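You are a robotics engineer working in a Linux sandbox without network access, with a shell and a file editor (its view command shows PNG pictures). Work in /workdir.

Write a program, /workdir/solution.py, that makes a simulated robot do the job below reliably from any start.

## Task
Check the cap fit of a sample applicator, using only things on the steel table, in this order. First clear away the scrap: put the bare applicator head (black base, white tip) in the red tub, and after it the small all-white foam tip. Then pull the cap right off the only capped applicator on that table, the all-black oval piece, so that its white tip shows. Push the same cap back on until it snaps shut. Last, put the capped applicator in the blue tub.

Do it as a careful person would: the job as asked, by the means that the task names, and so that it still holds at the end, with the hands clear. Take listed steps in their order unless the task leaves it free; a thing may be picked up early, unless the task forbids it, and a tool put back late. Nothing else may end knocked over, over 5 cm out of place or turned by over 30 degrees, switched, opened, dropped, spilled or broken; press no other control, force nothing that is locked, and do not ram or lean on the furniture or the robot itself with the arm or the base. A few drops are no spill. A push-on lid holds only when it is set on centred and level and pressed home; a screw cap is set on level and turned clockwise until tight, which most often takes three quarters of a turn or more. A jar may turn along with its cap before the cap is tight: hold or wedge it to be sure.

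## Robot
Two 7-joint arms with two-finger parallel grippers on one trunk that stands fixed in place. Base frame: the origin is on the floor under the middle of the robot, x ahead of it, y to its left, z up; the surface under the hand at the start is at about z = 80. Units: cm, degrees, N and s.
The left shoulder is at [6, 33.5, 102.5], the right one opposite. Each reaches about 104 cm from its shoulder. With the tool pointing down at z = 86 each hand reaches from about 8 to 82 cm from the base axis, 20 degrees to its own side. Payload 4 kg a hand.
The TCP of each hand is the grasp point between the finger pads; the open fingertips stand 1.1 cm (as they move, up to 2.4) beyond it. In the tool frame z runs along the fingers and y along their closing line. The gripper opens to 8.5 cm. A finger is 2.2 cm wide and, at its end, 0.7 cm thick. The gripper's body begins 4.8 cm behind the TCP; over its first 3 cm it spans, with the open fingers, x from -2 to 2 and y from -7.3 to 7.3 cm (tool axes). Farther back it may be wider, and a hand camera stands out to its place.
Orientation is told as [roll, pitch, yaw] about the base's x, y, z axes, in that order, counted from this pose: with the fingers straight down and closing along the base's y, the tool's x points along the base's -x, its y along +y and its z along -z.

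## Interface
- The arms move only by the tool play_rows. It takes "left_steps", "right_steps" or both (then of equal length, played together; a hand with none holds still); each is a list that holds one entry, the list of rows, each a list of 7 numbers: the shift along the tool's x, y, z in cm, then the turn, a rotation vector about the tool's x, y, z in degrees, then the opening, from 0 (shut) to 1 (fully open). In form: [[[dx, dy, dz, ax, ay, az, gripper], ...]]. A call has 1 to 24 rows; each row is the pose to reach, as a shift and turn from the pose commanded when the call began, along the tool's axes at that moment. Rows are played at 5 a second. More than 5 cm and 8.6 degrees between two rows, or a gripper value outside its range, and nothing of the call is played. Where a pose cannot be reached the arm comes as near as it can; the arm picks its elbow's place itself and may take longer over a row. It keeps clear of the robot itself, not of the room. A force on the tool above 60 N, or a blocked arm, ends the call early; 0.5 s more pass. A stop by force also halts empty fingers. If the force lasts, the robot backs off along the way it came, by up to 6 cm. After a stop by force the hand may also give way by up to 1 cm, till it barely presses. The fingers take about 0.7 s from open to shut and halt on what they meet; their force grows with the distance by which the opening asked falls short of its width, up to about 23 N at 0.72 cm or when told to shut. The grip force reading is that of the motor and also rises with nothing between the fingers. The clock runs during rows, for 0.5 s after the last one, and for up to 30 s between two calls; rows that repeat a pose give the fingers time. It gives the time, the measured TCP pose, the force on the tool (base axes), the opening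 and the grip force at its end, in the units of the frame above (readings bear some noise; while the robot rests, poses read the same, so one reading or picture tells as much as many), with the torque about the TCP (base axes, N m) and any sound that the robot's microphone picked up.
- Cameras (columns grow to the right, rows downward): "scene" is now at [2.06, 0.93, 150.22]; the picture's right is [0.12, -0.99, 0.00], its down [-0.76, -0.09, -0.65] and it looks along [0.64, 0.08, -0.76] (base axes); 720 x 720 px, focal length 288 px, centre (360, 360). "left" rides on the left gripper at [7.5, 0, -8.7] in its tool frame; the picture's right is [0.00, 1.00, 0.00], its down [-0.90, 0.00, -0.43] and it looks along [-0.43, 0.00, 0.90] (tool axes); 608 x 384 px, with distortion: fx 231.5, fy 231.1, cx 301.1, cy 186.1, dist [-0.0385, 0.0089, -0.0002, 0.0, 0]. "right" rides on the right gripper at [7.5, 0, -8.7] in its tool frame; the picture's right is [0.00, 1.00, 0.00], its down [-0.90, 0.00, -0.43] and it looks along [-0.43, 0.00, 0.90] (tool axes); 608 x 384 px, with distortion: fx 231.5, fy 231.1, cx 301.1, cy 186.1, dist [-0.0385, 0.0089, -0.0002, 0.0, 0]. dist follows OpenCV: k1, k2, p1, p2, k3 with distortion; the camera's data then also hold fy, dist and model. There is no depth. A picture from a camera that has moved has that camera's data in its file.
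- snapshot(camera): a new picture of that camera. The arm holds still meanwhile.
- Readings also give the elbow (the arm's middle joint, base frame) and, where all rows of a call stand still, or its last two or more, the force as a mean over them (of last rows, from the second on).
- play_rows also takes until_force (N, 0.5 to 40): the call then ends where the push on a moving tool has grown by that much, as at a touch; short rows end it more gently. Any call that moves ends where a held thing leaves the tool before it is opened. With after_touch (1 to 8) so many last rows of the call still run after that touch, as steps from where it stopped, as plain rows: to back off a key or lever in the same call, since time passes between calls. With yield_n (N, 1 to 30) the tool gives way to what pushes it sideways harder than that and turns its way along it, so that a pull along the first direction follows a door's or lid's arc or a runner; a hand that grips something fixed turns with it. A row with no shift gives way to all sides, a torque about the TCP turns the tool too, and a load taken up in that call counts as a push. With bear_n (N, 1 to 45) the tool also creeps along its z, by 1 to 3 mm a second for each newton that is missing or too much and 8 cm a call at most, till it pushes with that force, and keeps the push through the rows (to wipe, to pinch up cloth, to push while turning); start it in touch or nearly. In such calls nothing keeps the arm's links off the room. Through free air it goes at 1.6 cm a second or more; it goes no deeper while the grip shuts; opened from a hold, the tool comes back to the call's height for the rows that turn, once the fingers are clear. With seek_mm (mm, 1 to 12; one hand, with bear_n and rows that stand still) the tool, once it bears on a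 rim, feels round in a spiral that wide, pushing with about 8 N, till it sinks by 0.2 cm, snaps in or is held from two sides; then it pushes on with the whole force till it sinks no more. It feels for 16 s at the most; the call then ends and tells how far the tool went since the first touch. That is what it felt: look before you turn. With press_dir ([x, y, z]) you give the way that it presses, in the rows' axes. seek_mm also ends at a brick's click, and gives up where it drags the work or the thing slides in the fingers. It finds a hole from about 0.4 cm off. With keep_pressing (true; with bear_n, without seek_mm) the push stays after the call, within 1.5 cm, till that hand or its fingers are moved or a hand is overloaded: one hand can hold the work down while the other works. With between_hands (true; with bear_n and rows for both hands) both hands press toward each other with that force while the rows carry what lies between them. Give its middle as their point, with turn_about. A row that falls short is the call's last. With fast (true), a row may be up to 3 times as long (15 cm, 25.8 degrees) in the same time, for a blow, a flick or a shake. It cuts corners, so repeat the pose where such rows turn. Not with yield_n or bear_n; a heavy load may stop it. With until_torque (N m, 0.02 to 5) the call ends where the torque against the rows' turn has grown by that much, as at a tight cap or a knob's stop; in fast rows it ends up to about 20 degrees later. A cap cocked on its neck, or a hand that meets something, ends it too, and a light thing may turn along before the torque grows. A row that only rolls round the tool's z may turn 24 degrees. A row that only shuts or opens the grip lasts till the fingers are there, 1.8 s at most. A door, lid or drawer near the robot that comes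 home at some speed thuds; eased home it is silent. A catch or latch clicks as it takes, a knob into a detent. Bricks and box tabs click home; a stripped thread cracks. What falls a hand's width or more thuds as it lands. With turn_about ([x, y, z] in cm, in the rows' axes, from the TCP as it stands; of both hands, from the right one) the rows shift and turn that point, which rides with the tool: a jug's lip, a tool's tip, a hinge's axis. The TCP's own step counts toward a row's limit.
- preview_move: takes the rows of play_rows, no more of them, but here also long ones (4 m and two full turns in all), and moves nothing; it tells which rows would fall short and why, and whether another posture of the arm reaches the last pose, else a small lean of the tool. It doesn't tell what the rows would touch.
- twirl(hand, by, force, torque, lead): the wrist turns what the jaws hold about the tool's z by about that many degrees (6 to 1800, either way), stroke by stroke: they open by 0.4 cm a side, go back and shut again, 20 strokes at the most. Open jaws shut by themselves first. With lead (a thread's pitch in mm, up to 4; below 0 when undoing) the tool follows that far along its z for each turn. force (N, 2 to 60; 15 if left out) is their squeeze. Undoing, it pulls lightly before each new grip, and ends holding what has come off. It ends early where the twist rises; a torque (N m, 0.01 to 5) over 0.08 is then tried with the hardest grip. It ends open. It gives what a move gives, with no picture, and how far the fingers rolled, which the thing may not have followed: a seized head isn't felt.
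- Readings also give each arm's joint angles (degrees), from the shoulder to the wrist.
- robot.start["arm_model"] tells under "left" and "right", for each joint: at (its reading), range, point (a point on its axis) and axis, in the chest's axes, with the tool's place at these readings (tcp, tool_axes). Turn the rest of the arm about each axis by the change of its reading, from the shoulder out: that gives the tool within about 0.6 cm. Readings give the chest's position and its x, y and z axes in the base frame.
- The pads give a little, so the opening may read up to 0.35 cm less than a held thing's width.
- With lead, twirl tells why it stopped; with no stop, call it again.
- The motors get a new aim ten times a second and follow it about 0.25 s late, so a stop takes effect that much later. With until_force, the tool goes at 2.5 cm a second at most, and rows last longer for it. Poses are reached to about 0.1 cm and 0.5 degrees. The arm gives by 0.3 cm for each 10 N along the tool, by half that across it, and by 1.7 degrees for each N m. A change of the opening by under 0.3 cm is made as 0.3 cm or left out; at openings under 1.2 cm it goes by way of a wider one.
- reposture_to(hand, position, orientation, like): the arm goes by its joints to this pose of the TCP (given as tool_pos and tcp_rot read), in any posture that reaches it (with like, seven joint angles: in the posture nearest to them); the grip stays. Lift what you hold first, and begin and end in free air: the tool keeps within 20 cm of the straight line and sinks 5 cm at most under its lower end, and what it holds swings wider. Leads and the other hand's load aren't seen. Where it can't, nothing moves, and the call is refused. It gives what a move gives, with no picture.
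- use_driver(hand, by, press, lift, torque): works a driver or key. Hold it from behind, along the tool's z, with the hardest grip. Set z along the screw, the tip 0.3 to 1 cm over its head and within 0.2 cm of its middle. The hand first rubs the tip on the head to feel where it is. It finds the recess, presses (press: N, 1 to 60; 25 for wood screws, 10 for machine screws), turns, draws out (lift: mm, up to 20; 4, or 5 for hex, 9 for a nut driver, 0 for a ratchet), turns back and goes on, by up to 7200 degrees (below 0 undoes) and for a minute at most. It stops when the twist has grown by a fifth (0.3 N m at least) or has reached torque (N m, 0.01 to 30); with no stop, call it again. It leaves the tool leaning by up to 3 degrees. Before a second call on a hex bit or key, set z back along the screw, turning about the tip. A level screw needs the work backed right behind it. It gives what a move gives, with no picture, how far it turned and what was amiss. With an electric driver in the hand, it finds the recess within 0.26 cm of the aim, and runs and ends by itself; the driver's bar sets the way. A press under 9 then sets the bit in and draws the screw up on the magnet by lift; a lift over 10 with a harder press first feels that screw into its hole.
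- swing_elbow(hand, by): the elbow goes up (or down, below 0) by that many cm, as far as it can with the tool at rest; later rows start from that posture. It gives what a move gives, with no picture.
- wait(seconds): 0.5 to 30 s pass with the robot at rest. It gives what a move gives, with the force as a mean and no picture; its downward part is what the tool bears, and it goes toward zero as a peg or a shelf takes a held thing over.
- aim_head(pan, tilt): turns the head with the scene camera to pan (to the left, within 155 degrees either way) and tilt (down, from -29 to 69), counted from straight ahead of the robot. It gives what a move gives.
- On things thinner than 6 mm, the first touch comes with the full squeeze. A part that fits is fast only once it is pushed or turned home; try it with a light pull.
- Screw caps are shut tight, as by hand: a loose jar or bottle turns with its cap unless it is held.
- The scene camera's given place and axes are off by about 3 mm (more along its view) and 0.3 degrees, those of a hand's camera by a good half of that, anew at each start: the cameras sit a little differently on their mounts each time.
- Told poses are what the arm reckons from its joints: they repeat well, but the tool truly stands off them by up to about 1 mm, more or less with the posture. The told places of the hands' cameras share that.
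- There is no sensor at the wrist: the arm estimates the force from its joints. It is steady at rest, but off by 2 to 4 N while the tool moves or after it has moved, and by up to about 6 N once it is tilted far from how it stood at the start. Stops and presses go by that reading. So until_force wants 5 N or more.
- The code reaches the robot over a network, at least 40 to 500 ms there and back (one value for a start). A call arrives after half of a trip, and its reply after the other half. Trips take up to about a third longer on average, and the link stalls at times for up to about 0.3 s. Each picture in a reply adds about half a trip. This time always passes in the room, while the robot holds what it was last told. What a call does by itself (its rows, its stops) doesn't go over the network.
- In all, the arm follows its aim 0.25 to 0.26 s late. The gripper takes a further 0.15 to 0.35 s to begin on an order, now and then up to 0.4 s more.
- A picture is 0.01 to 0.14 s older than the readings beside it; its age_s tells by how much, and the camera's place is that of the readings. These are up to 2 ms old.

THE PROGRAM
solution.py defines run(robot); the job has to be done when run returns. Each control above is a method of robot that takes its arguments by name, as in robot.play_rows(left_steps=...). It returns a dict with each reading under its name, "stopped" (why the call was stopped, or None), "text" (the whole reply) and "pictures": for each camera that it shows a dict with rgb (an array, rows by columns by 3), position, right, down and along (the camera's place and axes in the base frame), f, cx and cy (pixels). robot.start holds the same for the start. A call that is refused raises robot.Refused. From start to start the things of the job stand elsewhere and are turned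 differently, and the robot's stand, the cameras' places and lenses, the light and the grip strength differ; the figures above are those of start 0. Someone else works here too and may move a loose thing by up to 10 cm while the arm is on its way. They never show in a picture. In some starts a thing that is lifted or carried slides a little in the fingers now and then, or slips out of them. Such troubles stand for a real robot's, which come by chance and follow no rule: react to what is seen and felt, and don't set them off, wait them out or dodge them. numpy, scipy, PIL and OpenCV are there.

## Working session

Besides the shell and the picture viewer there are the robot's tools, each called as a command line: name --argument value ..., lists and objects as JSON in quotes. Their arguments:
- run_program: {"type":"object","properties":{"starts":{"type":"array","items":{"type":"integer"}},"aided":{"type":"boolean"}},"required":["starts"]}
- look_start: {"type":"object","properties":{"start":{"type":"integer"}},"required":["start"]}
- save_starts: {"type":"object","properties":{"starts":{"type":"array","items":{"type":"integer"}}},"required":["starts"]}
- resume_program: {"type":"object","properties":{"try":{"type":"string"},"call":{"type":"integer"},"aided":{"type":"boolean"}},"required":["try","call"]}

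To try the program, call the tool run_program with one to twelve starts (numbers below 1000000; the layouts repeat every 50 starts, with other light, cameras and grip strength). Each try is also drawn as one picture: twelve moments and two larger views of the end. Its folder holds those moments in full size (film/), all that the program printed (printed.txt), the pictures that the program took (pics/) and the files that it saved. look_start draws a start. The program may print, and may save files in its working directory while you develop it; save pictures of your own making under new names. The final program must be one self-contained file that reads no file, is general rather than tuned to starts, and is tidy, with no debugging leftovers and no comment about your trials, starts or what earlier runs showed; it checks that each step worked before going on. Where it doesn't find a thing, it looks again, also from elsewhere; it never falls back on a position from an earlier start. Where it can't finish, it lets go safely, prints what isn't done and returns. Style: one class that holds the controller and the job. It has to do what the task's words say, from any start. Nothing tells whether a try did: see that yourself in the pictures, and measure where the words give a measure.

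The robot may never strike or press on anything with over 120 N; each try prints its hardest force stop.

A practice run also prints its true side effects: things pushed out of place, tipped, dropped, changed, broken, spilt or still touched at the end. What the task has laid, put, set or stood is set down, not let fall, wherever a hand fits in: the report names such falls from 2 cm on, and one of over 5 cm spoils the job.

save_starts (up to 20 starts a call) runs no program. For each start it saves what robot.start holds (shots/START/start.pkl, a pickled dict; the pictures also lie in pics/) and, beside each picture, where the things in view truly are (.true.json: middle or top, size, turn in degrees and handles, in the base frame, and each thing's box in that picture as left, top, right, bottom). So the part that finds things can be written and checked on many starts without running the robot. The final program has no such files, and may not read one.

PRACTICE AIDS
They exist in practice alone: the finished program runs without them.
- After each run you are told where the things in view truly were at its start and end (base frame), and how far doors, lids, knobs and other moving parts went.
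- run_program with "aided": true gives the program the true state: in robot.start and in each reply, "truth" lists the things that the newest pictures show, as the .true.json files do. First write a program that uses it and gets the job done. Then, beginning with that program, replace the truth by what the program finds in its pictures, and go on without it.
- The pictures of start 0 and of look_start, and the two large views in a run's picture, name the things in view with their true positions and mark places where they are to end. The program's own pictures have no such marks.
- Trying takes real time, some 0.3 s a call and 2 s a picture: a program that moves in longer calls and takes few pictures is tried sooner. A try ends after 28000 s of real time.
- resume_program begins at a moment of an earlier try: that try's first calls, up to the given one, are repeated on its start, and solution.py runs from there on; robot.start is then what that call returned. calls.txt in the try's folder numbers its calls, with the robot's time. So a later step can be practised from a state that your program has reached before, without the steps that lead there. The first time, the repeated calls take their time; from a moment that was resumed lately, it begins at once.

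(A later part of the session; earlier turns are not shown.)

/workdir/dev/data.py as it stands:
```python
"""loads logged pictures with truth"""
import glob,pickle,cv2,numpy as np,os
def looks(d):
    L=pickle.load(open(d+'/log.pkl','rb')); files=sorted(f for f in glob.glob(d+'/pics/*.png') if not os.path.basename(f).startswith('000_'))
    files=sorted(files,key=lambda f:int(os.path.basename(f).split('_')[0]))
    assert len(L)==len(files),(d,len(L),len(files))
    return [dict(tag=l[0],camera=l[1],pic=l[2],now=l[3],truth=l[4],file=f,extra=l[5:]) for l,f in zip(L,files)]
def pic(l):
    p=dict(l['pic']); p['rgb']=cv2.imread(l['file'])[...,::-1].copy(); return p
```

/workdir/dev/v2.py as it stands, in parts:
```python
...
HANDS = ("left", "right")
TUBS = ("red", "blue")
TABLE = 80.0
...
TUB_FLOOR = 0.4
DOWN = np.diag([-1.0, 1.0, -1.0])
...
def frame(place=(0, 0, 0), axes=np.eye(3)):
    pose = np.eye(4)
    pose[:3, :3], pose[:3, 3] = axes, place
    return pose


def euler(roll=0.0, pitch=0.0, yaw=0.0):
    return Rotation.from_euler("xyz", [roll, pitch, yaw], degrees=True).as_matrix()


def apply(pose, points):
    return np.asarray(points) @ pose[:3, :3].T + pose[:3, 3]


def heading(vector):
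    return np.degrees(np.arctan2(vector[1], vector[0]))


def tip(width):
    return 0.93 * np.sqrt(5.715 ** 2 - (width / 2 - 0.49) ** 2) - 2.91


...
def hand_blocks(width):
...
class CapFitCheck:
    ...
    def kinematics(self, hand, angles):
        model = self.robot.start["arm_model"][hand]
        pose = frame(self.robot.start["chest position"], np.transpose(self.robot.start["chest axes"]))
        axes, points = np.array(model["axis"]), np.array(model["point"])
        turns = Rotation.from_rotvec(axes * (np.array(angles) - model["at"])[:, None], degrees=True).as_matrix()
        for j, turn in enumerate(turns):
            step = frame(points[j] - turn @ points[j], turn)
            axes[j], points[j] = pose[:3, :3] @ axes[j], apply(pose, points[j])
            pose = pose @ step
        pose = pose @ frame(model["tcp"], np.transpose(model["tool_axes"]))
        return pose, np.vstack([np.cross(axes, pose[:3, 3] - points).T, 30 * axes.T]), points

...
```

View /workdir/view/a.png

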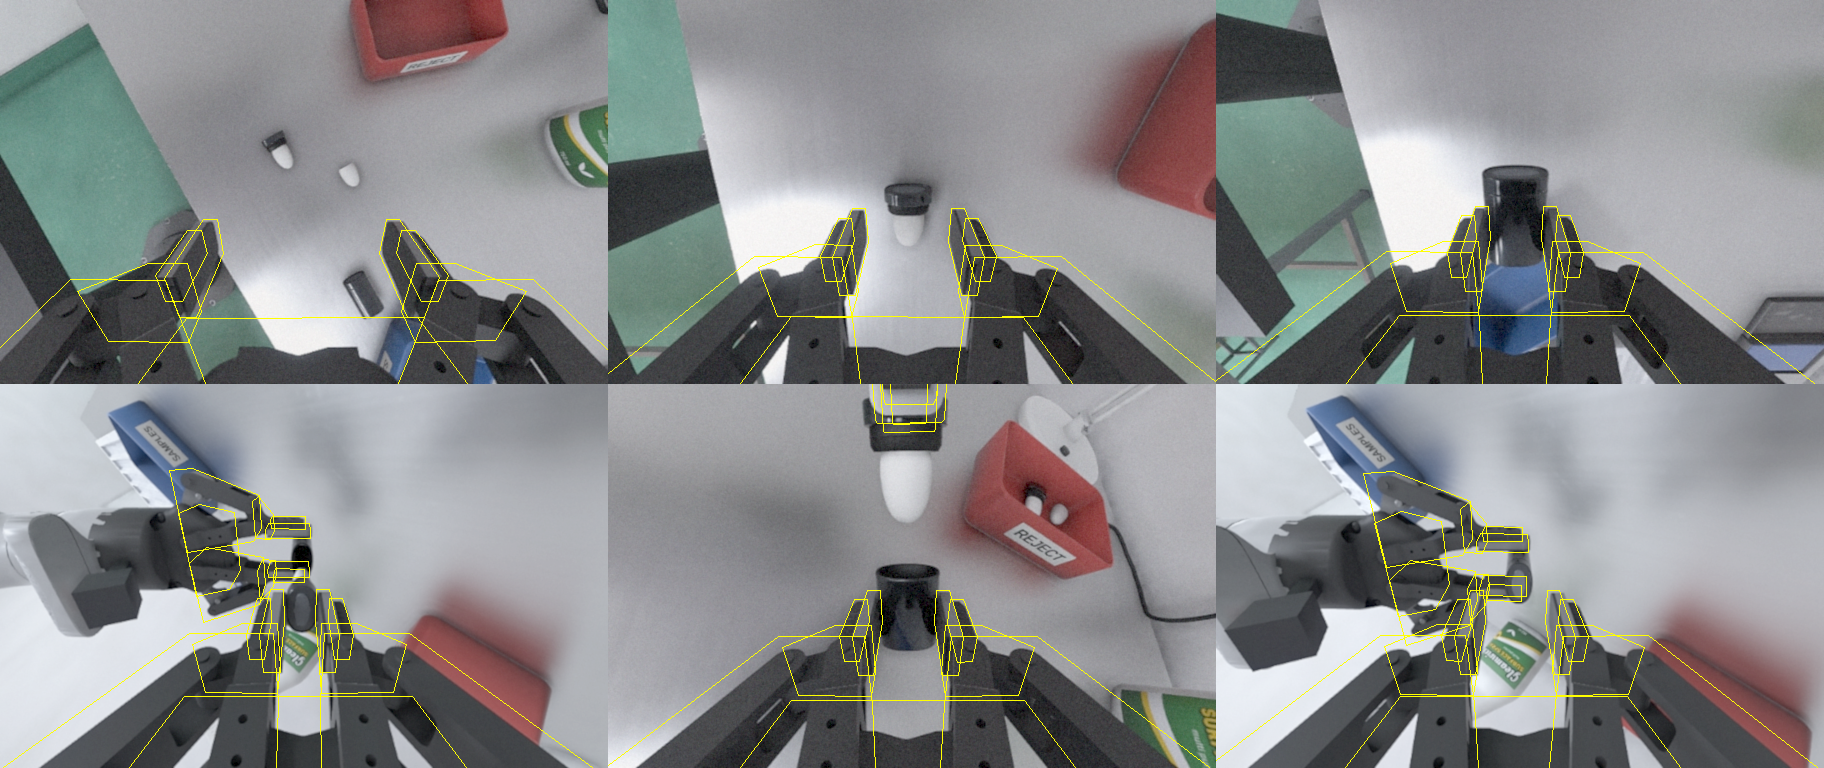

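View /workdir/view/b.png

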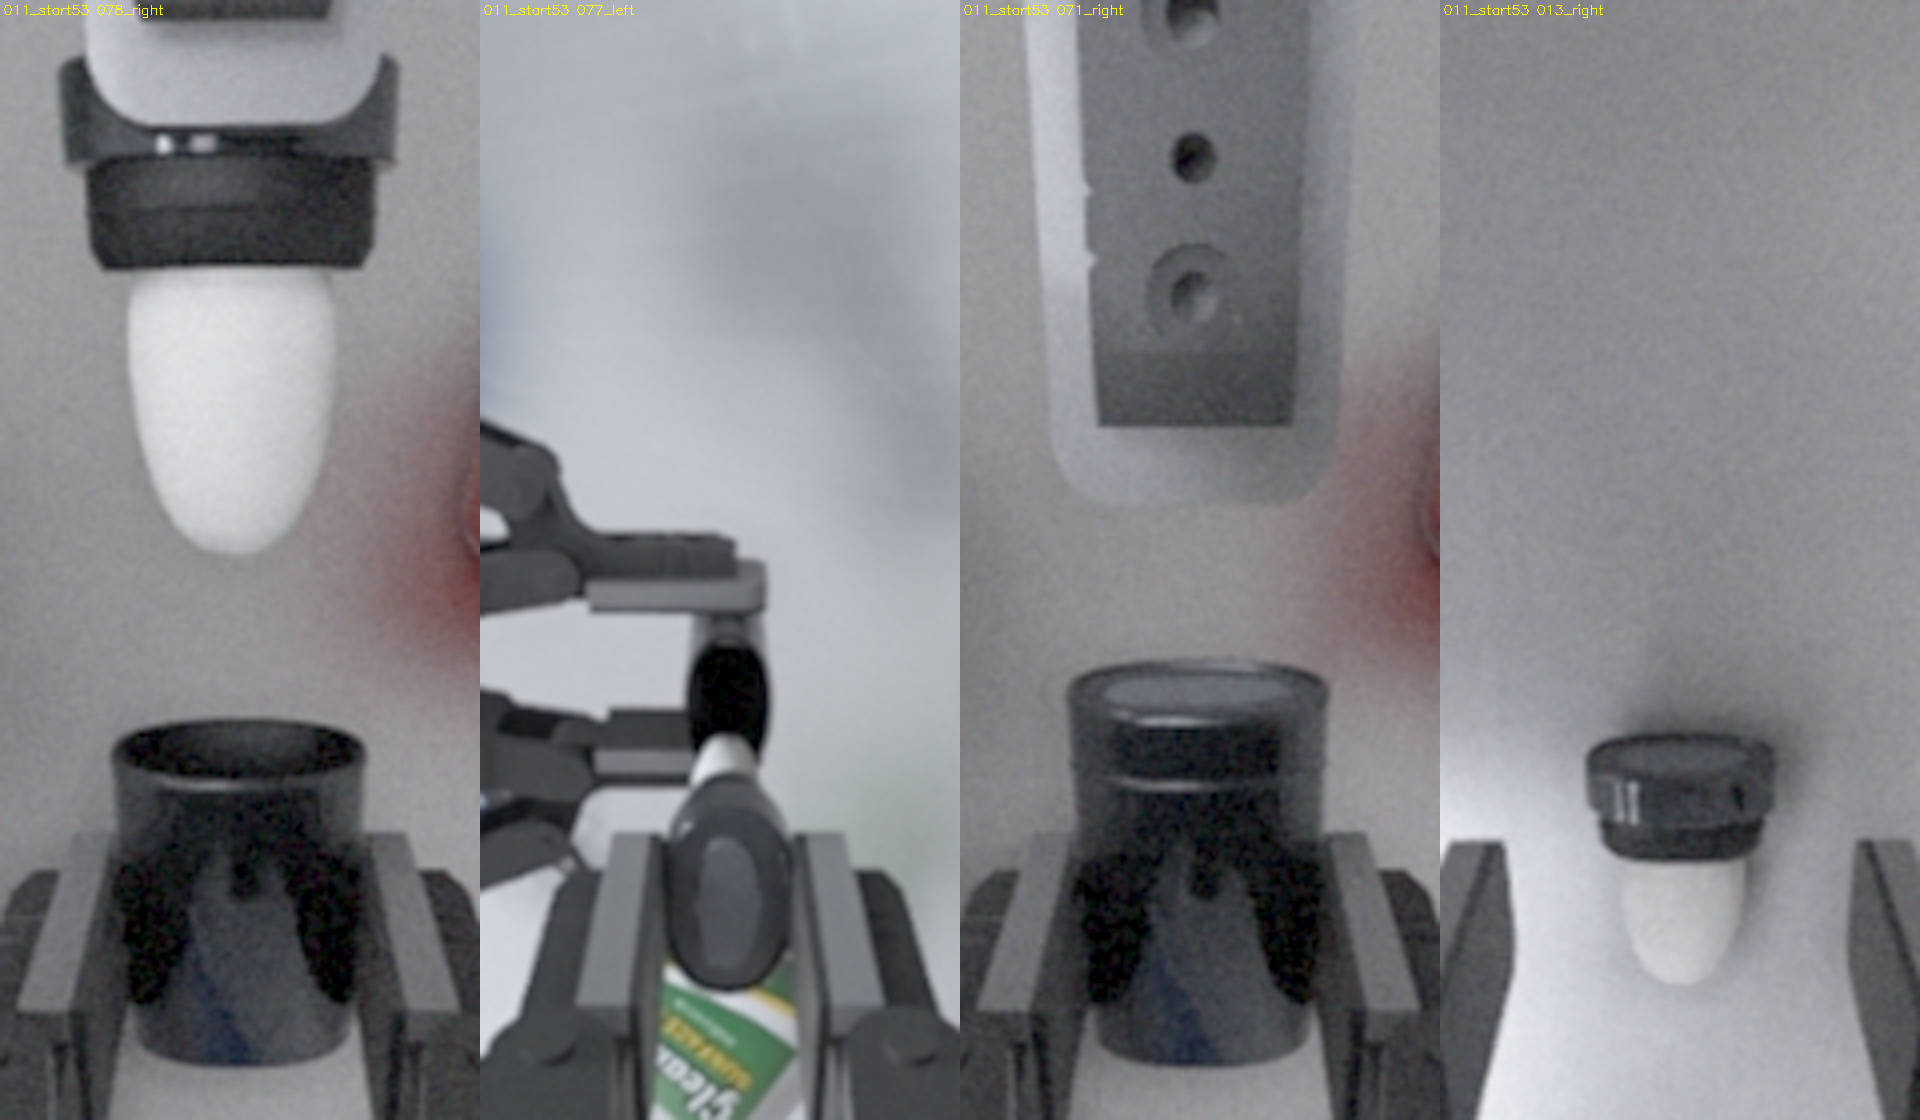

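```bash
cd /workdir && cat > dev/vision.py <<'E'
import itertools
import cv2
import numpy as np
from scipy.spatial.transform import Rotation
from v2 import frame, euler, apply, heading, tip, hand_blocks, HANDS, TUBS, TABLE, DOWN, TUB_FLOOR


def oval(rings):
    """A convex solid along x from its oval sections, each given as (x, width, height)."""
    angles = np.radians(np.arange(0, 360, 10))
    return np.array([(x, w / 2 * np.cos(a), h / 2 * np.sin(a)) for x, w, h in rings for a in angles])


def bullet(start):
    steps = np.array([0, 0.3, 0.5, 0.65, 0.8, 0.9, 0.96, 0.995])
    return oval([(start + 2.8 * t, 2.1 * s, 1.2 * s) for t, s in zip(steps, np.sqrt(1 - steps ** 3))])


def tray():
    angles = np.radians(np.arange(0, 360, 15) + 7.5)
    ring = np.c_[np.cos(angles), np.sin(angles)]
    return np.vstack([np.c_[np.sign(ring) * (np.array([7.5, 5.25]) - inset - 1.0) + ring, np.full(len(ring), z)]
                      for inset, z in ((0.0, 2.5), (0.0, 2.3), (0.6, -2.5))])


BARE = [(oval([(-2.2, 3.1, 1.8), (-1.4, 3.1, 1.8)]), "dark"),
        (oval([(-1.4, 2.7, 1.45), (-0.8, 2.7, 1.45), (-0.6, 2.5, 1.3)]), "dark"), (bullet(-0.6), "white")]
SHAPE = {"head": BARE, "body": BARE, "foam": [(bullet(-1.4), "white")],
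         "capped": [(oval([(-2.5, 3.1, 1.8), (2.5, 3.1, 1.8)]), "dark")],
         "cap": [(oval([(-2.1, 3.1, 1.8), (2.1, 3.1, 1.8)]), "dark")],
         "red": [(tray(), "red")], "blue": [(tray(), "blue")]}
REST = {"head": (0.7, 9), "body": (0.7, 9), "foam": (0.6, 6), "capped": (0.9, 0), "cap": (0.9, 0), "red": (2.5, 0), "blue": (2.5, 0)}
FLAT = np.diag([1.0, 1.0, 0, 0, 0, 0.3])[[0, 1, 5]]


def project(view, points):
    local = (np.asarray(points) - view["position"]) @ np.transpose([view["right"], view["down"], view["along"]])
    flat = local[..., :2] / np.maximum(local[..., 2:], 0.5)
    k1, k2 = view.get("dist", (0, 0))[:2]
    r2 = np.minimum((flat ** 2).sum(-1, keepdims=True), 4)
    return flat * (1 + k1 * r2 + k2 * r2 ** 2) * (view["f"], view.get("fy", view["f"])) + (view["cx"], view["cy"]) - 0.5


def sample(image, pixels):
    return cv2.remap(image, np.float32(pixels).reshape(-1, pixels.shape[-2], 2), None, cv2.INTER_LINEAR).reshape(pixels.shape[:-1] + image.shape[2:])


def cover(view, mask, points):
    if ((points - view["position"]) @ view["along"]).max() > 1:
        cv2.fillConvexPoly(mask, cv2.convexHull(project(view, points).round().astype(np.int32)), 0)


def prepare(picture, blocks):
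    rgb = cv2.GaussianBlur(picture["rgb"].astype(np.float32), (0, 0), 0.6)
    r, g, b = np.moveaxis(rgb, 2, 0)
    view = dict(picture, rgb=rgb, dark=-rgb.max(2), white=rgb.min(2),
                red=200 * (r - g) / (r + g + 15), blue=200 * (b - r) / (b + r + 15), free=np.ones(r.shape, np.float32))
    for points in blocks:
        cover(view, view["free"], points)
    view["free"] = cv2.erode(view["free"], np.ones((5, 5)), borderValue=0)
    return view


def outline(view, name, pose):
    """Points on a thing's visible rims: (place on the thing, pixel, outward normal, tone) for each convex piece."""
    eye = apply(np.linalg.inv(pose), view["position"])[0]
    hulls = []
    for points, tone in SHAPE[name]:
        pixels = project(view, apply(pose, points))
        order = cv2.convexHull(pixels.astype(np.float32), returnPoints=False)[:, 0]
        ring = np.c_[points, pixels][np.r_[order, order[0]]]
        edges = np.diff(ring[:, 3:], axis=0)
        lengths = np.linalg.norm(edges, axis=1) + 1e-9
        hulls.append((ring, edges[:, ::-1] * (1, -1) / lengths[:, None], np.r_[0, np.cumsum(lengths)], tone, points[:, 0]))
    rims = []
    for ring, normals, run, tone, extent in hulls:
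        at = np.linspace(0, run[-1], int(np.clip(run[-1] / 2.5, 20, 100)), endpoint=False)
        rim = np.c_[np.transpose([np.interp(at, run, column) for column in ring.T]), normals[np.searchsorted(run, at, "right") - 1]]
        for other, sides, _, other_tone, other_extent in hulls:
            if other is not ring:
                depth = (rim[:, 3:5] @ sides.T - (other[:-1, 3:] * sides).sum(1)).max(1)
                nearer = abs(np.clip(eye, other_extent.min(), other_extent.max()) - eye) < abs(np.clip(eye, extent.min(), extent.max()) - eye)
                if nearer or tone == other_tone:
                    rim = rim[depth > -0.3 if not nearer else depth > 0.7]
        if len(rim):
            rims.append((rim[:, :3], rim[:, 3:5], rim[:, 5:], tone))
    return rims


def edges(view, name, pose, reach):
    """For each rim point: where the picture has its edge along the normal, how plain it is, and whether it is in sight."""
    found = []
    steps = np.arange(-reach - 1.5, reach + 1.6, 0.5)
    for points, pixels, normals, tone in outline(view, name, pose):
        probes = pixels[:, None] + normals[:, None] * steps[:, None]
        profile = sample(view[tone], probes)
        drop = profile[:, :-4] - profile[:, 4:]
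        if tone == "dark":
            drop = drop / (0.22 * -profile.min(1, keepdims=True) + 3)
        elif tone == "white":
            drop = np.maximum(drop, -0.6 * drop) / 14
        else:
            drop = drop / 18
        middle, offsets = drop[:, 1:-1], steps[3:-3]
        peaks = (middle >= drop[:, :-2]) & (middle >= drop[:, 2:]) & (middle > 0)
        merit = peaks * np.sqrt(np.clip(middle, 0, 2.5)) * np.exp(-0.5 * (offsets / reach) ** 2)
        rows, best = np.arange(len(points)), merit.argmax(1)
        a, b, c = (drop[rows, best + i] for i in range(3))
        offset = offsets[best] + np.clip(0.25 * (a - c) / np.minimum(a - 2 * b + c, -1e-6), -0.25, 0.25)
        seen = sample(view["free"], pixels[None])[0] > 0.99
        found.append(np.c_[points, normals, offset, np.clip(b, 0, 1) * peaks[rows, best], seen, np.full(len(points), tone == "white")])
    return np.vstack(found)


def nudge(pose, step):
    return frame(pose[:3, 3] + step[:3], Rotation.from_rotvec(step[3:]).as_matrix() @ pose[:3, :3])


def fit(view, name, start, freedoms=FLAT, slack=1.0, rounds=6):
    """Moves a thing's model along the given freedoms till its rims lie on the picture's edges."""
    scale = view["f"] / np.linalg.norm(start[:3, 3] - view["position"])
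    amounts = np.zeros(len(freedoms))
    for reach in np.geomspace(max(slack * scale, 2.5), 2.0, rounds):
        pose = nudge(start, amounts @ freedoms)
        found = edges(view, name, pose, round(reach))
        points, normals, offset, weight = found[:, :3], found[:, 3:5], found[:, 5], found[:, 6] * found[:, 7]
        pixels = project(view, apply(pose, points))
        jacobian = np.transpose([((project(view, apply(nudge(pose, 0.01 * f), points)) - pixels) * normals).sum(1) * 100 for f in freedoms])
        step = np.zeros(len(freedoms))
        for _ in range(4):
            trust = weight / (1 + ((offset - jacobian @ step) / (0.35 * reach)) ** 2)
            step = np.linalg.solve((jacobian.T * trust) @ jacobian + 4 * np.eye(len(step)), (jacobian.T * trust) @ offset - 4 * amounts)
        amounts += step
    pose = nudge(start, amounts @ freedoms)
    found = edges(view, name, pose, 2)
    match = found[:, 6] * np.exp(-0.5 * (found[:, 5] / (0.7 + 0.03 * scale)) ** 2)
    seen = found[:, 7] > 0
    score = np.mean([match[seen & (found[:, 8] == k)].mean() for k in (0, 1) if (seen & (found[:, 8] == k)).any()] or [0])
    return pose, score, seen.mean()
E
cat > /tmp/ev1.py <<'E'
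import sys,time; sys.path.insert(0,'dev')
from data import *; from vision import *
N={"applicator head": "head", "spare white tip": "foam", "black cap": "capped", "reject tub": "red", "sample tub": "blue"}
def truepose(t):
    n=N[t['name']]
    if n in TUBS: return frame(t["centre"], euler(yaw=t["yaw"]))
    p=frame(t["centre"], euler(0, t["tilt"] - 90, t["yaw"] - 90))
    return p@frame((-0.4,0,0)) if n=='capped' else p
def view(l):
    B=[]
    for h in HANDS:
        T=frame(l['now'][h+'_tool_pos'],euler(*l['now'][h+'_tcp_rot'])@DOWN)
        B+=[apply(T,b) for b in hand_blocks(l['now'][h+'_width'])[:9 if h==l['camera'] else 13]]
    return prepare(pic(l),B)
if __name__=='__main__':
  rng=np.random.default_rng(0); res={}; t0=time.time()
  for d in sorted(glob.glob('runs/01[01]_*')):
    for l in looks(d):
        w=l['tag'].split()
        names={'parked':['head','foam','capped','red','blue'],'survey':['head','foam','capped','red','blue'],'hover':w[1:],'near':w[1:],'over':w[1:],'done':w[1:]}.get(w[0],[])
        if not names: continue
        v=view(l)
        for t in l['truth']:
            if N.get(t['name']) in names:
                n=N[t['name']]; T=truepose(t)
                p,s,seen=fit(v,n,nudge(T,np.r_[rng.normal(0,0.3,2),0,0,0,rng.normal(0,0.08)]))
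                e=p[:2,3]-T[:2,3]; a=(heading(p[:3,0])-heading(T[:3,0])+180)%360-180
                if seen>0.4: res.setdefault((w[0],n),[]).append((np.linalg.norm(e),abs(a),s,seen,l['file']))
  for k,r in res.items():
    a=np.array([x[:4] for x in r]); print(k,len(r),'err med %.2f max %.2f  ang med %.1f max %.1f  score min %.2f med %.2f seen min %.2f'%(np.median(a[:,0]),a[:,0].max(),np.median(a[:,1]),a[:,1].max(),a[:,2].min(),np.median(a[:,2]),a[:,3].min()),r[a[:,2].argmin()][4][5:])
  print(time.time()-t0)
E
cp /tmp/ev1.py dev/ev1.py; OMP_NUM_THREADS=1 python3 dev/ev1.py
```

```text
('parked', 'head') 24 err med 0.48 max 1.25  ang med 1.1 max 5.1  score min 0.75 med 0.85 seen min 1.00 011_start57/pics/005_scene.png
('parked', 'red') 24 err med 0.63 max 1.54  ang med 0.5 max 3.0  score min 0.63 med 0.78 seen min 1.00 011_start98/pics/005_scene.png
('parked', 'foam') 24 err med 0.47 max 1.27  ang med 3.6 max 9.9  score min 0.40 med 0.89 seen min 1.00 010_start16/pics/005_scene.png
('parked', 'blue') 24 err med 0.51 max 1.46  ang med 0.7 max 2.2  score min 0.52 med 0.78 seen min 1.00 011_start64/pics/005_scene.png
('hover', 'head') 24 err med 0.24 max 0.47  ang med 0.3 max 1.6  score min 0.79 med 0.89 seen min 1.00 010_start13/pics/008_right.png
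('near', 'head') 24 err med 0.21 max 0.43  ang med 0.3 max 1.4  score min 0.78 med 0.87 seen min 1.00 010_start6/pics/011_right.png
('over', 'red') 48 err med 0.26 max 0.59  ang med 0.3 max 1.3  score min 0.52 med 0.67 seen min 0.53 010_start13/pics/019_right.png
('done', 'head') 24 err med 0.29 max 1.28  ang med 0.3 max 15.5  score min 0.16 med 0.79 seen min 0.88 010_start6/pics/025_right.png
('hover', 'foam') 25 err med 0.23 max 0.72  ang med 0.7 max 6.0  score min 0.48 med 0.86 seen min 1.00 011_start57/pics/032_right.png
('near', 'foam') 25 err med 0.20 max 0.91  ang med 0.6 max 8.4  score min 0.36 med 0.88 seen min 1.00 011_start57/pics/034_right.png
('done', 'foam') 24 err med 0.28 max 0.61  ang med 0.7 max 17.0  score min 0.61 med 0.93 seen min 0.51 010_start9/pics/042_right.png
('hover', 'capped') 25 err med 0.22 max 0.59  ang med 0.4 max 11.1  score min 0.39 med 0.83 seen min 1.00 010_start6/pics/046_right.png
('near', 'capped') 25 err med 0.23 max 0.49  ang med 0.4 max 1.5  score min 0.65 med 0.85 seen min 1.00 010_start28/pics/066_right.png
('over', 'blue') 23 err med 0.23 max 0.54  ang med 0.4 max 1.3  score min 0.49 med 0.62 seen min 0.79 010_start28/pics/107_right.png
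('done', 'capped') 24 err med 0.41 max 1.22  ang med 0.7 max 13.3  score min 0.33 med 0.48 seen min 1.00 011_start55/pics/101_right.png
('parked', 'capped') 7 err med 0.58 max 0.92  ang med 0.6 max 2.2  score min 0.96 med 0.98 seen min 1.00 011_start57/pics/005_scene.png
('survey', 'head') 12 err med 0.27 max 0.44  ang med 0.3 max 0.8  score min 0.89 med 0.91 seen min 1.00 011_start65/pics/008_right.png
('survey', 'red') 8 err med 0.27 max 0.74  ang med 0.5 max 1.2  score min 0.35 med 0.60 seen min 0.56 011_start62/pics/007_right.png
('survey', 'foam') 12 err med 0.25 max 1.77  ang med 0.8 max 10.1  score min 0.24 med 0.88 seen min 1.00 011_start62/pics/007_right.png
('survey', 'capped') 10 err med 0.20 max 0.56  ang med 0.1 max 0.6  score min 0.88 med 0.90 seen min 0.45 011_start62/pics/007_right.png
('survey', 'blue') 5 err med 0.19 max 0.71  ang med 0.1 max 0.8  score min 0.59 med 0.70 seen min 0.52 011_start61/pics/007_right.png
10.188023090362549
```

```bash
cd /workdir && cat > /tmp/cal.py <<'E'
import sys,time; sys.path.insert(0,'dev')
from ev1 import *
import vision
def pads(width,r=0.55):
    a=np.radians(np.arange(0,91,22.5))
    side=np.r_[np.c_[1.1-r+r*np.cos(a),tip(width)-r+r*np.sin(a)],[[1.1,tip(width)-3.7]]]
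    return [(np.array([(sx*x,sy*(width/2+t),z) for x,z in side for sx in (1,-1) for t in (0,0.7)]),'dark') for sy in (1,-1)]
ims=[]
for d in sorted(glob.glob('runs/01[01]_*')):
    offs=[];errs=[];errs2=[]
    for l in looks(d):
        w=l['tag'].split()
        if w[0] not in ('hover','near','survey'): continue
        h=l['camera']; T=frame(l['now'][h+'_tool_pos'],euler(*l['now'][h+'_tcp_rot'])@DOWN)
        v=prepare(pic(l),[]); SHAPE['pads']=pads(l['now'][h+'_width'])
        p,s,seen=fit(v,'pads',T,np.c_[T[:3,:3].T*0.5,np.zeros((3,3))],slack=0.35)
        o=T[:3,:3].T@(p[:3,3]-T[:3,3]); offs.append([*o,s])
        if len(ims)<6 and d.endswith(('53','6')) and w[0]=='near':
            im=cv2.resize((255*(v['rgb'][180:330,200:400,::-1]/255.)**0.6).astype(np.uint8),None,fx=3,fy=3,interpolation=cv2.INTER_CUBIC)
            for _,px,_,_ in outline(v,'pads',p):
                for q in px: cv2.circle(im,tuple(((q-(200,180)+0.5)*3).astype(int)),1,(0,255,255),-1)
            ims.append(im)
        if w[0]=='survey': continue
        for t in l['truth']:
            if N.get(t['name'])==w[1] and w[1]!='foam':
                TT=truepose(t); vv=view(l); q=fit(vv,w[1],TT)[0]; errs.append(T[:3,:3].T@(q[:3,3]-TT[:3,3]))
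                vv['position']=vv['position']-(p[:3,3]-T[:3,3]); q=fit(vv,w[1],TT)[0]; errs2.append(T[:3,:3].T@(q[:3,3]-TT[:3,3]))
    offs=np.array(offs); print(d[5:].ljust(12),'off',offs.mean(0).round(2),'sd',offs.std(0)[:3].round(2),'err',np.median(errs,0)[:2].round(2),'after',np.median(errs2,0)[:2].round(2))
cv2.imwrite('view/a.png',np.vstack([np.hstack(ims[:3]),np.hstack(ims[3:])]))
E
OMP_NUM_THREADS=1 python3 /tmp/cal.py
```

```text
010_start1   off [0.33 0.12 0.08 0.53] sd [0.06 0.09 0.08] err [0.26 0.16] after [-0.08 -0.04]
010_start13  off [0.01 0.04 0.1  0.55] sd [0.06 0.03 0.06] err [-0.03  0.03] after [-0.07 -0.03]
010_start16  off [-0.09  0.16  0.22  0.44] sd [0.32 0.11 0.31] err [0.07 0.3 ] after [-0.01  0.02]
010_start17  off [-0.04 -0.01  0.04  0.57] sd [0.07 0.05 0.06] err [-0.04 -0.07] after [-0.01 -0.03]
010_start20  off [-0.5   0.04  0.55  0.34] sd [0.09 0.03 0.16] err [0.4  0.22] after [0.68 0.18]
010_start28  off [-0.1  -0.06  0.26  0.55] sd [0.04 0.06 0.04] err [ 0.03 -0.04] after [-0.01 -0.03]
010_start30  off [-0.05  0.07 -0.1   0.56] sd [0.01 0.06 0.03] err [-0.1   0.03] after [-0.01 -0.08]
010_start46  off [-0.02  0.   -0.15  0.54] sd [0.08 0.06 0.03] err [-0.17  0.07] after [-0.1   0.03]
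010_start48  off [-0.08 -0.19 -0.09  0.57] sd [0.02 0.03 0.04] err [-0.13 -0.21] after [-0.01 -0.03]
010_start6   off [ 0.42 -0.12 -0.22  0.54] sd [0.03 0.02 0.03] err [ 0.29 -0.19] after [-0.02 -0.08]
010_start8   off [0.28 0.17 0.01 0.54] sd [0.3  0.07 0.27] err [0.37 0.13] after [ 0.06 -0.09]
010_start9   off [ 0.21 -0.16 -0.12  0.56] sd [0.04 0.03 0.07] err [ 0.17 -0.16] after [ 0.01 -0.  ]
011_start52  off [ 0.23  0.03 -0.    0.54] sd [0.06 0.02 0.07] err [0.2  0.02] after [-0.02 -0.03]
011_start53  off [ 0.25  0.01 -0.23  0.55] sd [0.15 0.06 0.14] err [ 0.23 -0.04] after [ 0.03 -0.02]
011_start54  off [ 0.05  0.12 -0.12  0.56] sd [0.05 0.02 0.07] err [-0.02  0.11] after [-0.02 -0.01]
011_start55  off [0.01 0.2  0.1  0.44] sd [0.04 0.15 0.12] err [0.03 0.27] after [0.02 0.14]
011_start57  off [-0.15 -0.18 -0.04  0.53] sd [0.07 0.02 0.05] err [-0.14 -0.21] after [ 0.01 -0.03]
011_start60  off [ 0.1  -0.01 -0.    0.58] sd [0.05 0.02 0.03] err [0.04 0.09] after [-0.07  0.1 ]
011_start61  off [ 0.13  0.06 -0.12  0.52] sd [0.09 0.08 0.05] err [0.06 0.05] after [-0.04 -0.02]
011_start62  off [ 0.3   0.14 -0.2   0.54] sd [0.04 0.03 0.05] err [0.26 0.15] after [0.05 0.04]
011_start63  off [ 0.18  0.1  -0.01  0.54] sd [0.05 0.03 0.04] err [0.1  0.09] after [-0.08 -0.03]
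011_start64  off [ 0.19 -0.13  0.35  0.56] sd [0.07 0.03 0.06] err [ 0.31 -0.15] after [ 0.03 -0.03]
011_start65  off [-0.18 -0.12  0.02  0.56] sd [0.07 0.09 0.06] err [-0.17 -0.08] after [-0.02  0.01]
011_start98  off [ 0.07 -0.01 -0.13  0.57] sd [0.04 0.03 0.07] err [-0.02 -0.05] after [-0.03 -0.02]
```

View /workdir/view/a.png

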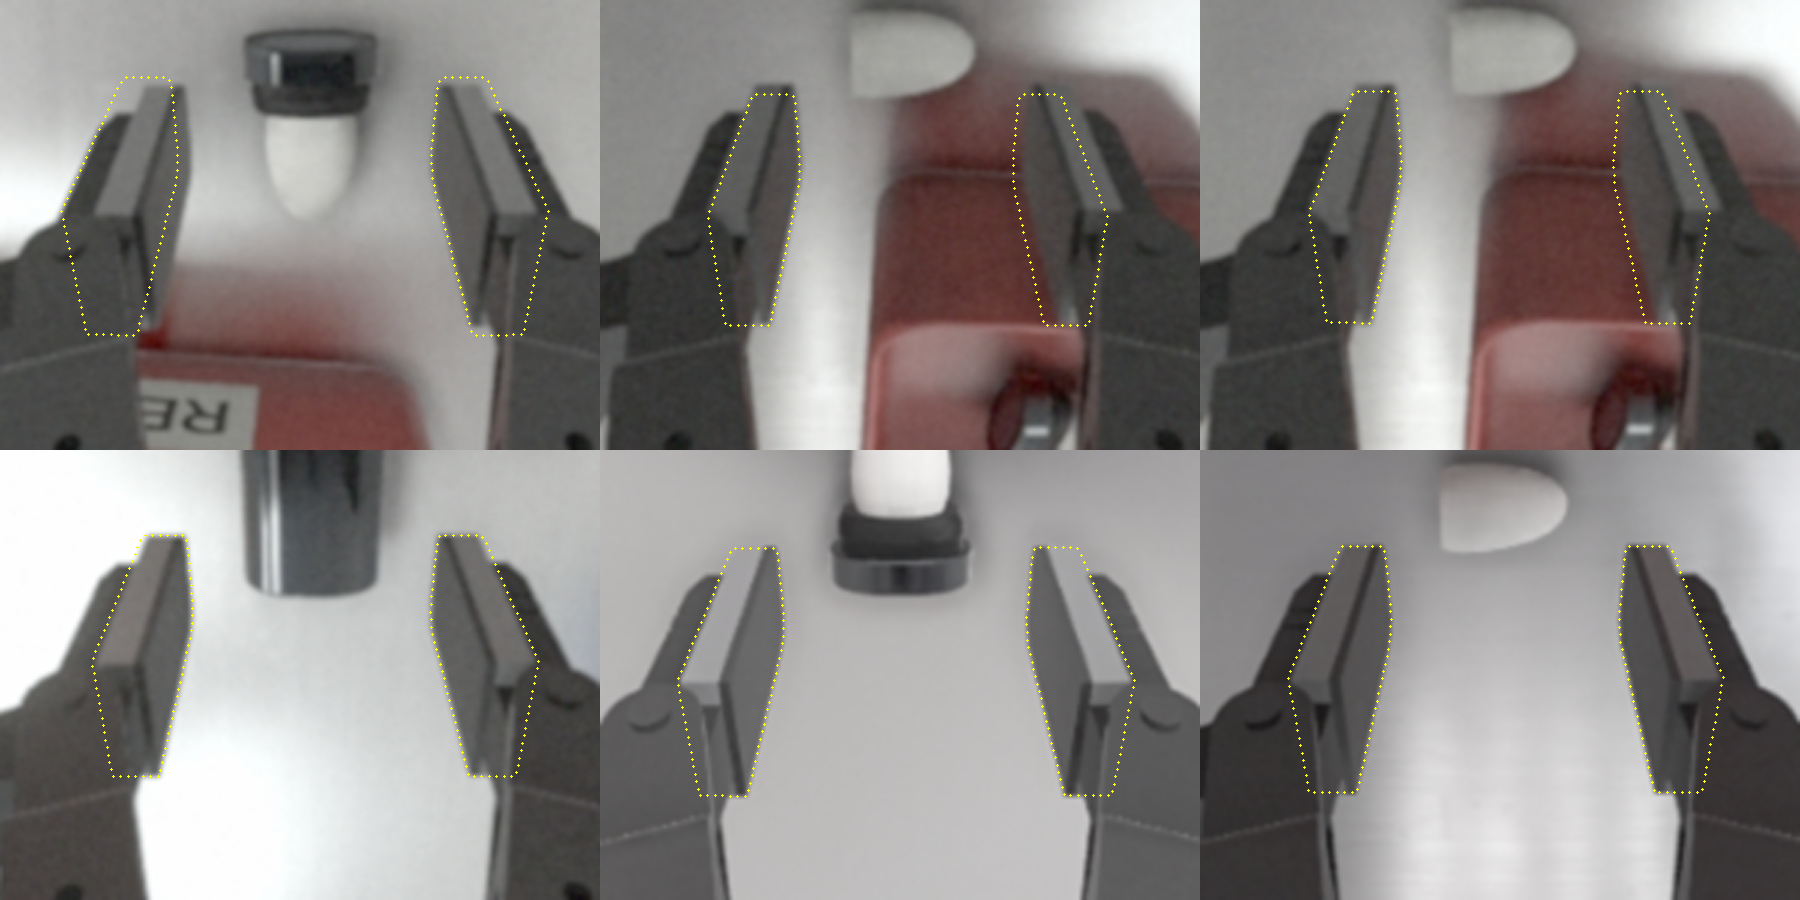

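```bash
cd /workdir && python3 - <<'E'
s=open('dev/vision.py').read()
i=s.index('def prepare'); 
s=s[:i]+'''def prepare(picture, blocks):
    rgb = cv2.GaussianBlur(picture["rgb"].astype(np.float32), (0, 0), 0.6)
    r, g, b = np.moveaxis(rgb, 2, 0)
    level = cv2.blur(rgb.max(2), (25, 25)) + 15
    view = dict(picture, rgb=rgb, dark=-5 * rgb.max(2) / level, white=11 * rgb.min(2) / level,
                red=11 * (r - g) / (r + g + 15), blue=11 * (b - r) / (b + r + 15), free=np.ones(r.shape, np.float32))
    for points in blocks:
        cover(view, view["free"], points)
    view["free"] = cv2.erode(view["free"], np.ones((5, 5)), borderValue=0)
    return view


def outline(view, shape, pose):
    """Points on a thing's visible rims: (place on the thing, pixel, outward normal, tone) for each convex piece."""
    eye = apply(np.linalg.inv(pose), view["position"])[0]
    hulls = []
    for points, tone in shape:
        pixels = project(view, apply(pose, points))
        order = cv2.convexHull(pixels.astype(np.float32), returnPoints=False)[:, 0]
        ring = np.c_[points, pixels][np.r_[order, order[0]]]
        edges = np.diff(ring[:, 3:], axis=0)
        lengths = np.linalg.norm(edges, axis=1) + 1e-9
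        distance = abs(np.clip(eye, points[:, 0].min(), points[:, 0].max()) - eye)
        hulls.append((ring, edges[:, ::-1] * (1, -1) / lengths[:, None], np.r_[0, np.cumsum(lengths)], tone, distance))
    rims = []
    for ring, normals, run, tone, distance in hulls:
        at = np.linspace(0, run[-1], int(np.clip(run[-1] / 2.5, 20, 90)), endpoint=False)
        rim = np.c_[np.transpose([np.interp(at, run, column) for column in ring.T]), normals[np.searchsorted(run, at, "right") - 1]]
        for other, sides, _, other_tone, other_distance in hulls:
            if other is not ring and (other_distance < distance or other_tone == tone):
                outside = (rim[:, 3:5] @ sides.T - (other[:-1, 3:] * sides).sum(1)).max(1)
                rim = rim[outside > (0.7 if other_distance < distance else -0.3)]
        if len(rim):
            rims.append((rim[:, :3], rim[:, 3:5], rim[:, 5:], tone))
    return rims


def contrast(view, tone, pixels, normals, spread):
    drop = sample(view[tone], pixels - spread * normals) - sample(view[tone], pixels + spread * normals)
    return np.maximum(drop, -0.6 * drop if tone == "white" else 0.3 * drop)


def nudge(pose, step):
    return frame(pose[:3, 3] + step[:3], Rotation.from_rotvec(step[3:]).as_matrix() @ pose[:3, :3])


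def fit(view, shape, start, freedoms, rounds=7):
    """Moves a model within its freedoms (rows: shift and turn) till its rims lie on the picture's edges."""
    draws = np.random.default_rng(0).standard_normal((rounds, 300, len(freedoms)))
    mean, scatter = np.zeros(len(freedoms)), np.eye(len(freedoms))
    for draw in draws:
        pose = nudge(start, mean @ freedoms)
        steps = draw @ np.linalg.cholesky(scatter).T
        merit = -0.3 * ((mean + steps) ** 2).sum(1)
        for points, pixels, normals, tone in outline(view, shape, pose):
            pixels = project(view, apply(pose, points))
            slopes = np.array([project(view, apply(nudge(pose, 0.01 * f), points)) - pixels for f in freedoms]) * 100
            shifts = np.tensordot(steps, slopes, 1)
            edge = contrast(view, tone, pixels + shifts, normals, 1 + 0.4 * (shifts * normals).sum(-1).std())
            merit += (edge / (1 + np.abs(edge)) * sample(view["free"], pixels + shifts)).sum(1)
        best = steps[np.argsort(-merit)[:20]]
        mean, scatter = mean + best.mean(0), np.cov(best.T) + 0.1 * scatter
    return nudge(start, mean @ freedoms)


def match(view, shape, pose):
    """How much of a model's rims in sight lies on edges of the picture, and how much of them is in sight."""
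    tones = {}
    for _, pixels, normals, tone in outline(view, shape, pose):
        edge = contrast(view, tone, pixels + normals * np.array([-0.7, 0, 0.7])[:, None, None], normals, 1.3).max(0)
        tones.setdefault(tone, []).extend(np.c_[np.clip(edge, 0, 1), sample(view["free"], pixels[None])[0]])
    tones = [np.transpose(rim) for rim in tones.values()]
    return np.mean([edge @ free / (free.sum() + 1e-6) for edge, free in tones]), min(free.mean() for _, free in tones)


def flat(shift, turn):
    return np.diag([shift, shift, 0, 0, 0, np.radians(turn)])[[0, 1, 5]]


def pads(width):
    corner = np.radians(np.arange(0, 91, 22.5))
    side = np.r_[np.c_[0.55 + 0.55 * np.cos(corner), tip(width) - 0.55 + 0.55 * np.sin(corner)], [[1.1, tip(width) - 3.7]]]
    return [(np.array([(a * x, b * (width / 2 + t), z) for x, z in side for a in (1, -1) for t in (0, 0.65)]), "dark") for b in (1, -1)]
'''
open('dev/vision.py','w').write(s)
s=open('dev/ev1.py').read()
s=s.replace("p,s,seen=fit(v,n,nudge(T,np.r_[rng.normal(0,0.3,2),0,0,0,rng.normal(0,0.08)]))","p=fit(v,SHAPE[n],nudge(T,np.r_[rng.normal(0,0.4,2),0,0,0,rng.normal(0,0.08)]),flat(0.8,10)); s,seen=match(v,SHAPE[n],p)")
open('dev/ev1.py','w').write(s)
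s=open('/tmp/cal.py').read()
s=s[:s.index('def pads')]+s[s.index('ims=[]'):]
s=s.replace("p,s,seen=fit(v,'pads',T,np.c_[T[:3,:3].T*0.5,np.zeros((3,3))],slack=0.35)","p=fit(v,SHAPE['pads'],T,np.c_[T[:3,:3].T*0.3,np.zeros((3,3))]); s=match(v,SHAPE['pads'],p)[0]").replace("outline(v,'pads',p)","outline(v,SHAPE['pads'],p)").replace("fit(vv,w[1],TT)[0]","fit(vv,SHAPE[w[1]],TT,flat(0.5,5))")
open('/tmp/cal.py','w').write(s)
E
export OMP_NUM_THREADS=1; python3 dev/ev1.py > /tmp/o1 & python3 /tmp/cal.py; wait; cat /tmp/o1
```

```text
010_start1   off [0.38 0.12 0.01 0.59] sd [0.05 0.09 0.07] err [0.26 0.14] after [-0.11 -0.07]
010_start13  off [0.08 0.04 0.02 0.6 ] sd [0.05 0.03 0.03] err [-0.03  0.02] after [-0.09 -0.04]
010_start16  off [-0.    0.21  0.2   0.56] sd [0.37 0.12 0.37] err [0.08 0.3 ] after [-0.04 -0.  ]
010_start17  off [ 0.06 -0.01 -0.07  0.62] sd [0.08 0.05 0.08] err [-0.05 -0.05] after [-0.04 -0.  ]
010_start20  off [0.28 0.21 0.36 0.62] sd [0.36 0.07 0.34] err [0.4 0.2] after [-0.03 -0.01]
010_start28  off [-0.04 -0.06  0.21  0.61] sd [0.06 0.06 0.08] err [ 0.05 -0.08] after [-0.02 -0.04]
010_start30  off [ 0.01  0.08 -0.15  0.61] sd [0.03 0.06 0.05] err [-0.1   0.04] after [-0.05 -0.08]
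010_start46  off [-0.11  0.03  0.01  0.6 ] sd [0.36 0.09 0.42] err [-0.2   0.07] after [-0.12  0.02]
010_start48  off [-0.01 -0.19 -0.16  0.61] sd [0.05 0.03 0.06] err [-0.12 -0.21] after [-0.02 -0.03]
010_start6   off [ 0.46 -0.12 -0.25  0.6 ] sd [0.03 0.02 0.03] err [ 0.3 -0.2] after [-0.05 -0.09]
010_start8   off [ 0.42  0.21 -0.05  0.62] sd [0.16 0.05 0.24] err [0.36 0.14] after [-0.   -0.11]
010_start9   off [ 0.28 -0.16 -0.2   0.6 ] sd [0.04 0.03 0.08] err [ 0.17 -0.16] after [-0.02 -0.  ]
011_start52  off [ 0.29  0.03 -0.04  0.6 ] sd [0.13 0.04 0.17] err [0.21 0.  ] after [-0.03 -0.04]
011_start53  off [ 0.16 -0.03 -0.03  0.63] sd [0.27 0.09 0.35] err [ 0.2  -0.04] after [-0.04 -0.02]
011_start54  off [ 0.11  0.12 -0.19  0.62] sd [0.07 0.02 0.1 ] err [-0.03  0.11] after [-0.07 -0.02]
011_start55  off [0.05 0.31 0.05 0.59] sd [0.05 0.02 0.14] err [0.02 0.26] after [-0.03 -0.06]
011_start57  off [-0.08 -0.18 -0.11  0.58] sd [0.07 0.02 0.06] err [-0.13 -0.23] after [-0.02 -0.05]
011_start60  off [ 0.19 -0.01 -0.09  0.62] sd [0.09 0.02 0.06] err [0.05 0.08] after [-0.12  0.09]
011_start61  off [-0.05  0.11  0.1   0.58] sd [0.34 0.07 0.44] err [0.05 0.04] after [ 0.06 -0.11]
011_start62  off [ 0.35  0.14 -0.21  0.61] sd [0.12 0.03 0.16] err [0.25 0.14] after [0.01 0.03]
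011_start63  off [ 0.19  0.12 -0.02  0.61] sd [0.17 0.05 0.16] err [0.11 0.08] after [-0.11 -0.03]
011_start64  off [ 0.3  -0.13  0.22  0.61] sd [0.11 0.03 0.11] err [ 0.31 -0.15] after [-0.01 -0.03]
011_start65  off [-0.11 -0.12 -0.06  0.6 ] sd [0.15 0.09 0.11] err [-0.18 -0.09] after [-0.05  0.  ]
011_start98  off [ 0.17 -0.01 -0.23  0.61] sd [0.05 0.03 0.09] err [-0.02 -0.05] after [-0.1  -0.03]
('parked', 'head') 24 err med 0.53 max 1.34  ang med 1.4 max 7.0  score min 0.90 med 0.98 seen min 1.00 011_start54/pics/005_scene.png
('parked', 'red') 24 err med 0.61 max 1.73  ang med 0.6 max 5.9  score min 0.96 med 1.00 seen min 1.00 011_start53/pics/005_scene.png
('parked', 'foam') 24 err med 0.51 max 1.33  ang med 1.7 max 8.3  score min 0.92 med 1.00 seen min 1.00 010_start16/pics/005_scene.png
('parked', 'blue') 24 err med 0.57 max 1.61  ang med 0.4 max 1.6  score min 0.91 med 1.00 seen min 1.00 011_start57/pics/005_scene.png
('hover', 'head') 24 err med 0.25 max 0.47  ang med 0.5 max 1.1  score min 0.87 med 0.99 seen min 1.00 011_start63/pics/010_right.png
('near', 'head') 24 err med 0.22 max 0.42  ang med 0.5 max 0.8  score min 0.90 med 0.99 seen min 1.00 010_start6/pics/011_right.png
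('over', 'red') 48 err med 0.26 max 0.56  ang med 0.3 max 0.8  score min 0.79 med 0.94 seen min 0.53 010_start28/pics/038_right.png
('done', 'head') 24 err med 0.28 max 0.50  ang med 0.3 max 5.3  score min 0.36 med 0.89 seen min 0.85 010_start6/pics/025_right.png
('hover', 'foam') 25 err med 0.23 max 0.48  ang med 1.1 max 2.7  score min 0.87 med 1.00 seen min 1.00 011_start64/pics/032_right.png
('near', 'foam') 25 err med 0.21 max 0.65  ang med 1.1 max 7.0  score min 0.50 med 0.97 seen min 1.00 011_start57/pics/034_right.png
('done', 'foam') 24 err med 0.28 max 0.68  ang med 1.2 max 15.3  score min 0.98 med 1.00 seen min 0.54 010_start9/pics/042_right.png
('hover', 'capped') 25 err med 0.25 max 0.52  ang med 0.5 max 1.0  score min 0.91 med 0.99 seen min 1.00 010_start28/pics/045_right.png
('near', 'capped') 25 err med 0.22 max 0.49  ang med 0.6 max 1.3  score min 0.93 med 0.98 seen min 1.00 010_start28/pics/066_right.png
('over', 'blue') 23 err med 0.20 max 0.49  ang med 0.5 max 0.7  score min 0.64 med 0.92 seen min 0.80 010_start28/pics/107_right.png
('done', 'capped') 24 err med 0.79 max 1.85  ang med 0.8 max 6.5  score min 0.38 med 0.68 seen min 1.00 010_start46/pics/092_right.png
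('parked', 'capped') 7 err med 0.60 max 0.95  ang med 0.9 max 2.6  score min 1.00 med 1.00 seen min 1.00 010_start46/pics/005_scene.png
('survey', 'head') 12 err med 0.27 max 0.44  ang med 0.6 max 1.1  score min 0.98 med 0.99 seen min 1.00 011_start53/pics/007_right.png
('survey', 'red') 8 err med 0.26 max 0.78  ang med 0.9 max 2.2  score min 0.77 med 0.99 seen min 0.57 011_start62/pics/007_right.png
('survey', 'foam') 12 err med 0.28 max 0.48  ang med 1.0 max 2.4  score min 0.98 med 1.00 seen min 1.00 011_start65/pics/008_right.png
('survey', 'capped') 10 err med 0.21 max 0.55  ang med 0.3 max 0.8  score min 0.99 med 1.00 seen min 0.48 011_start62/pics/007_right.png
('survey', 'blue') 5 err med 0.27 max 0.64  ang med 0.7 max 0.7  score min 0.92 med 0.99 seen min 0.52 011_start65/pics/008_right.png
13.556156635284424
```

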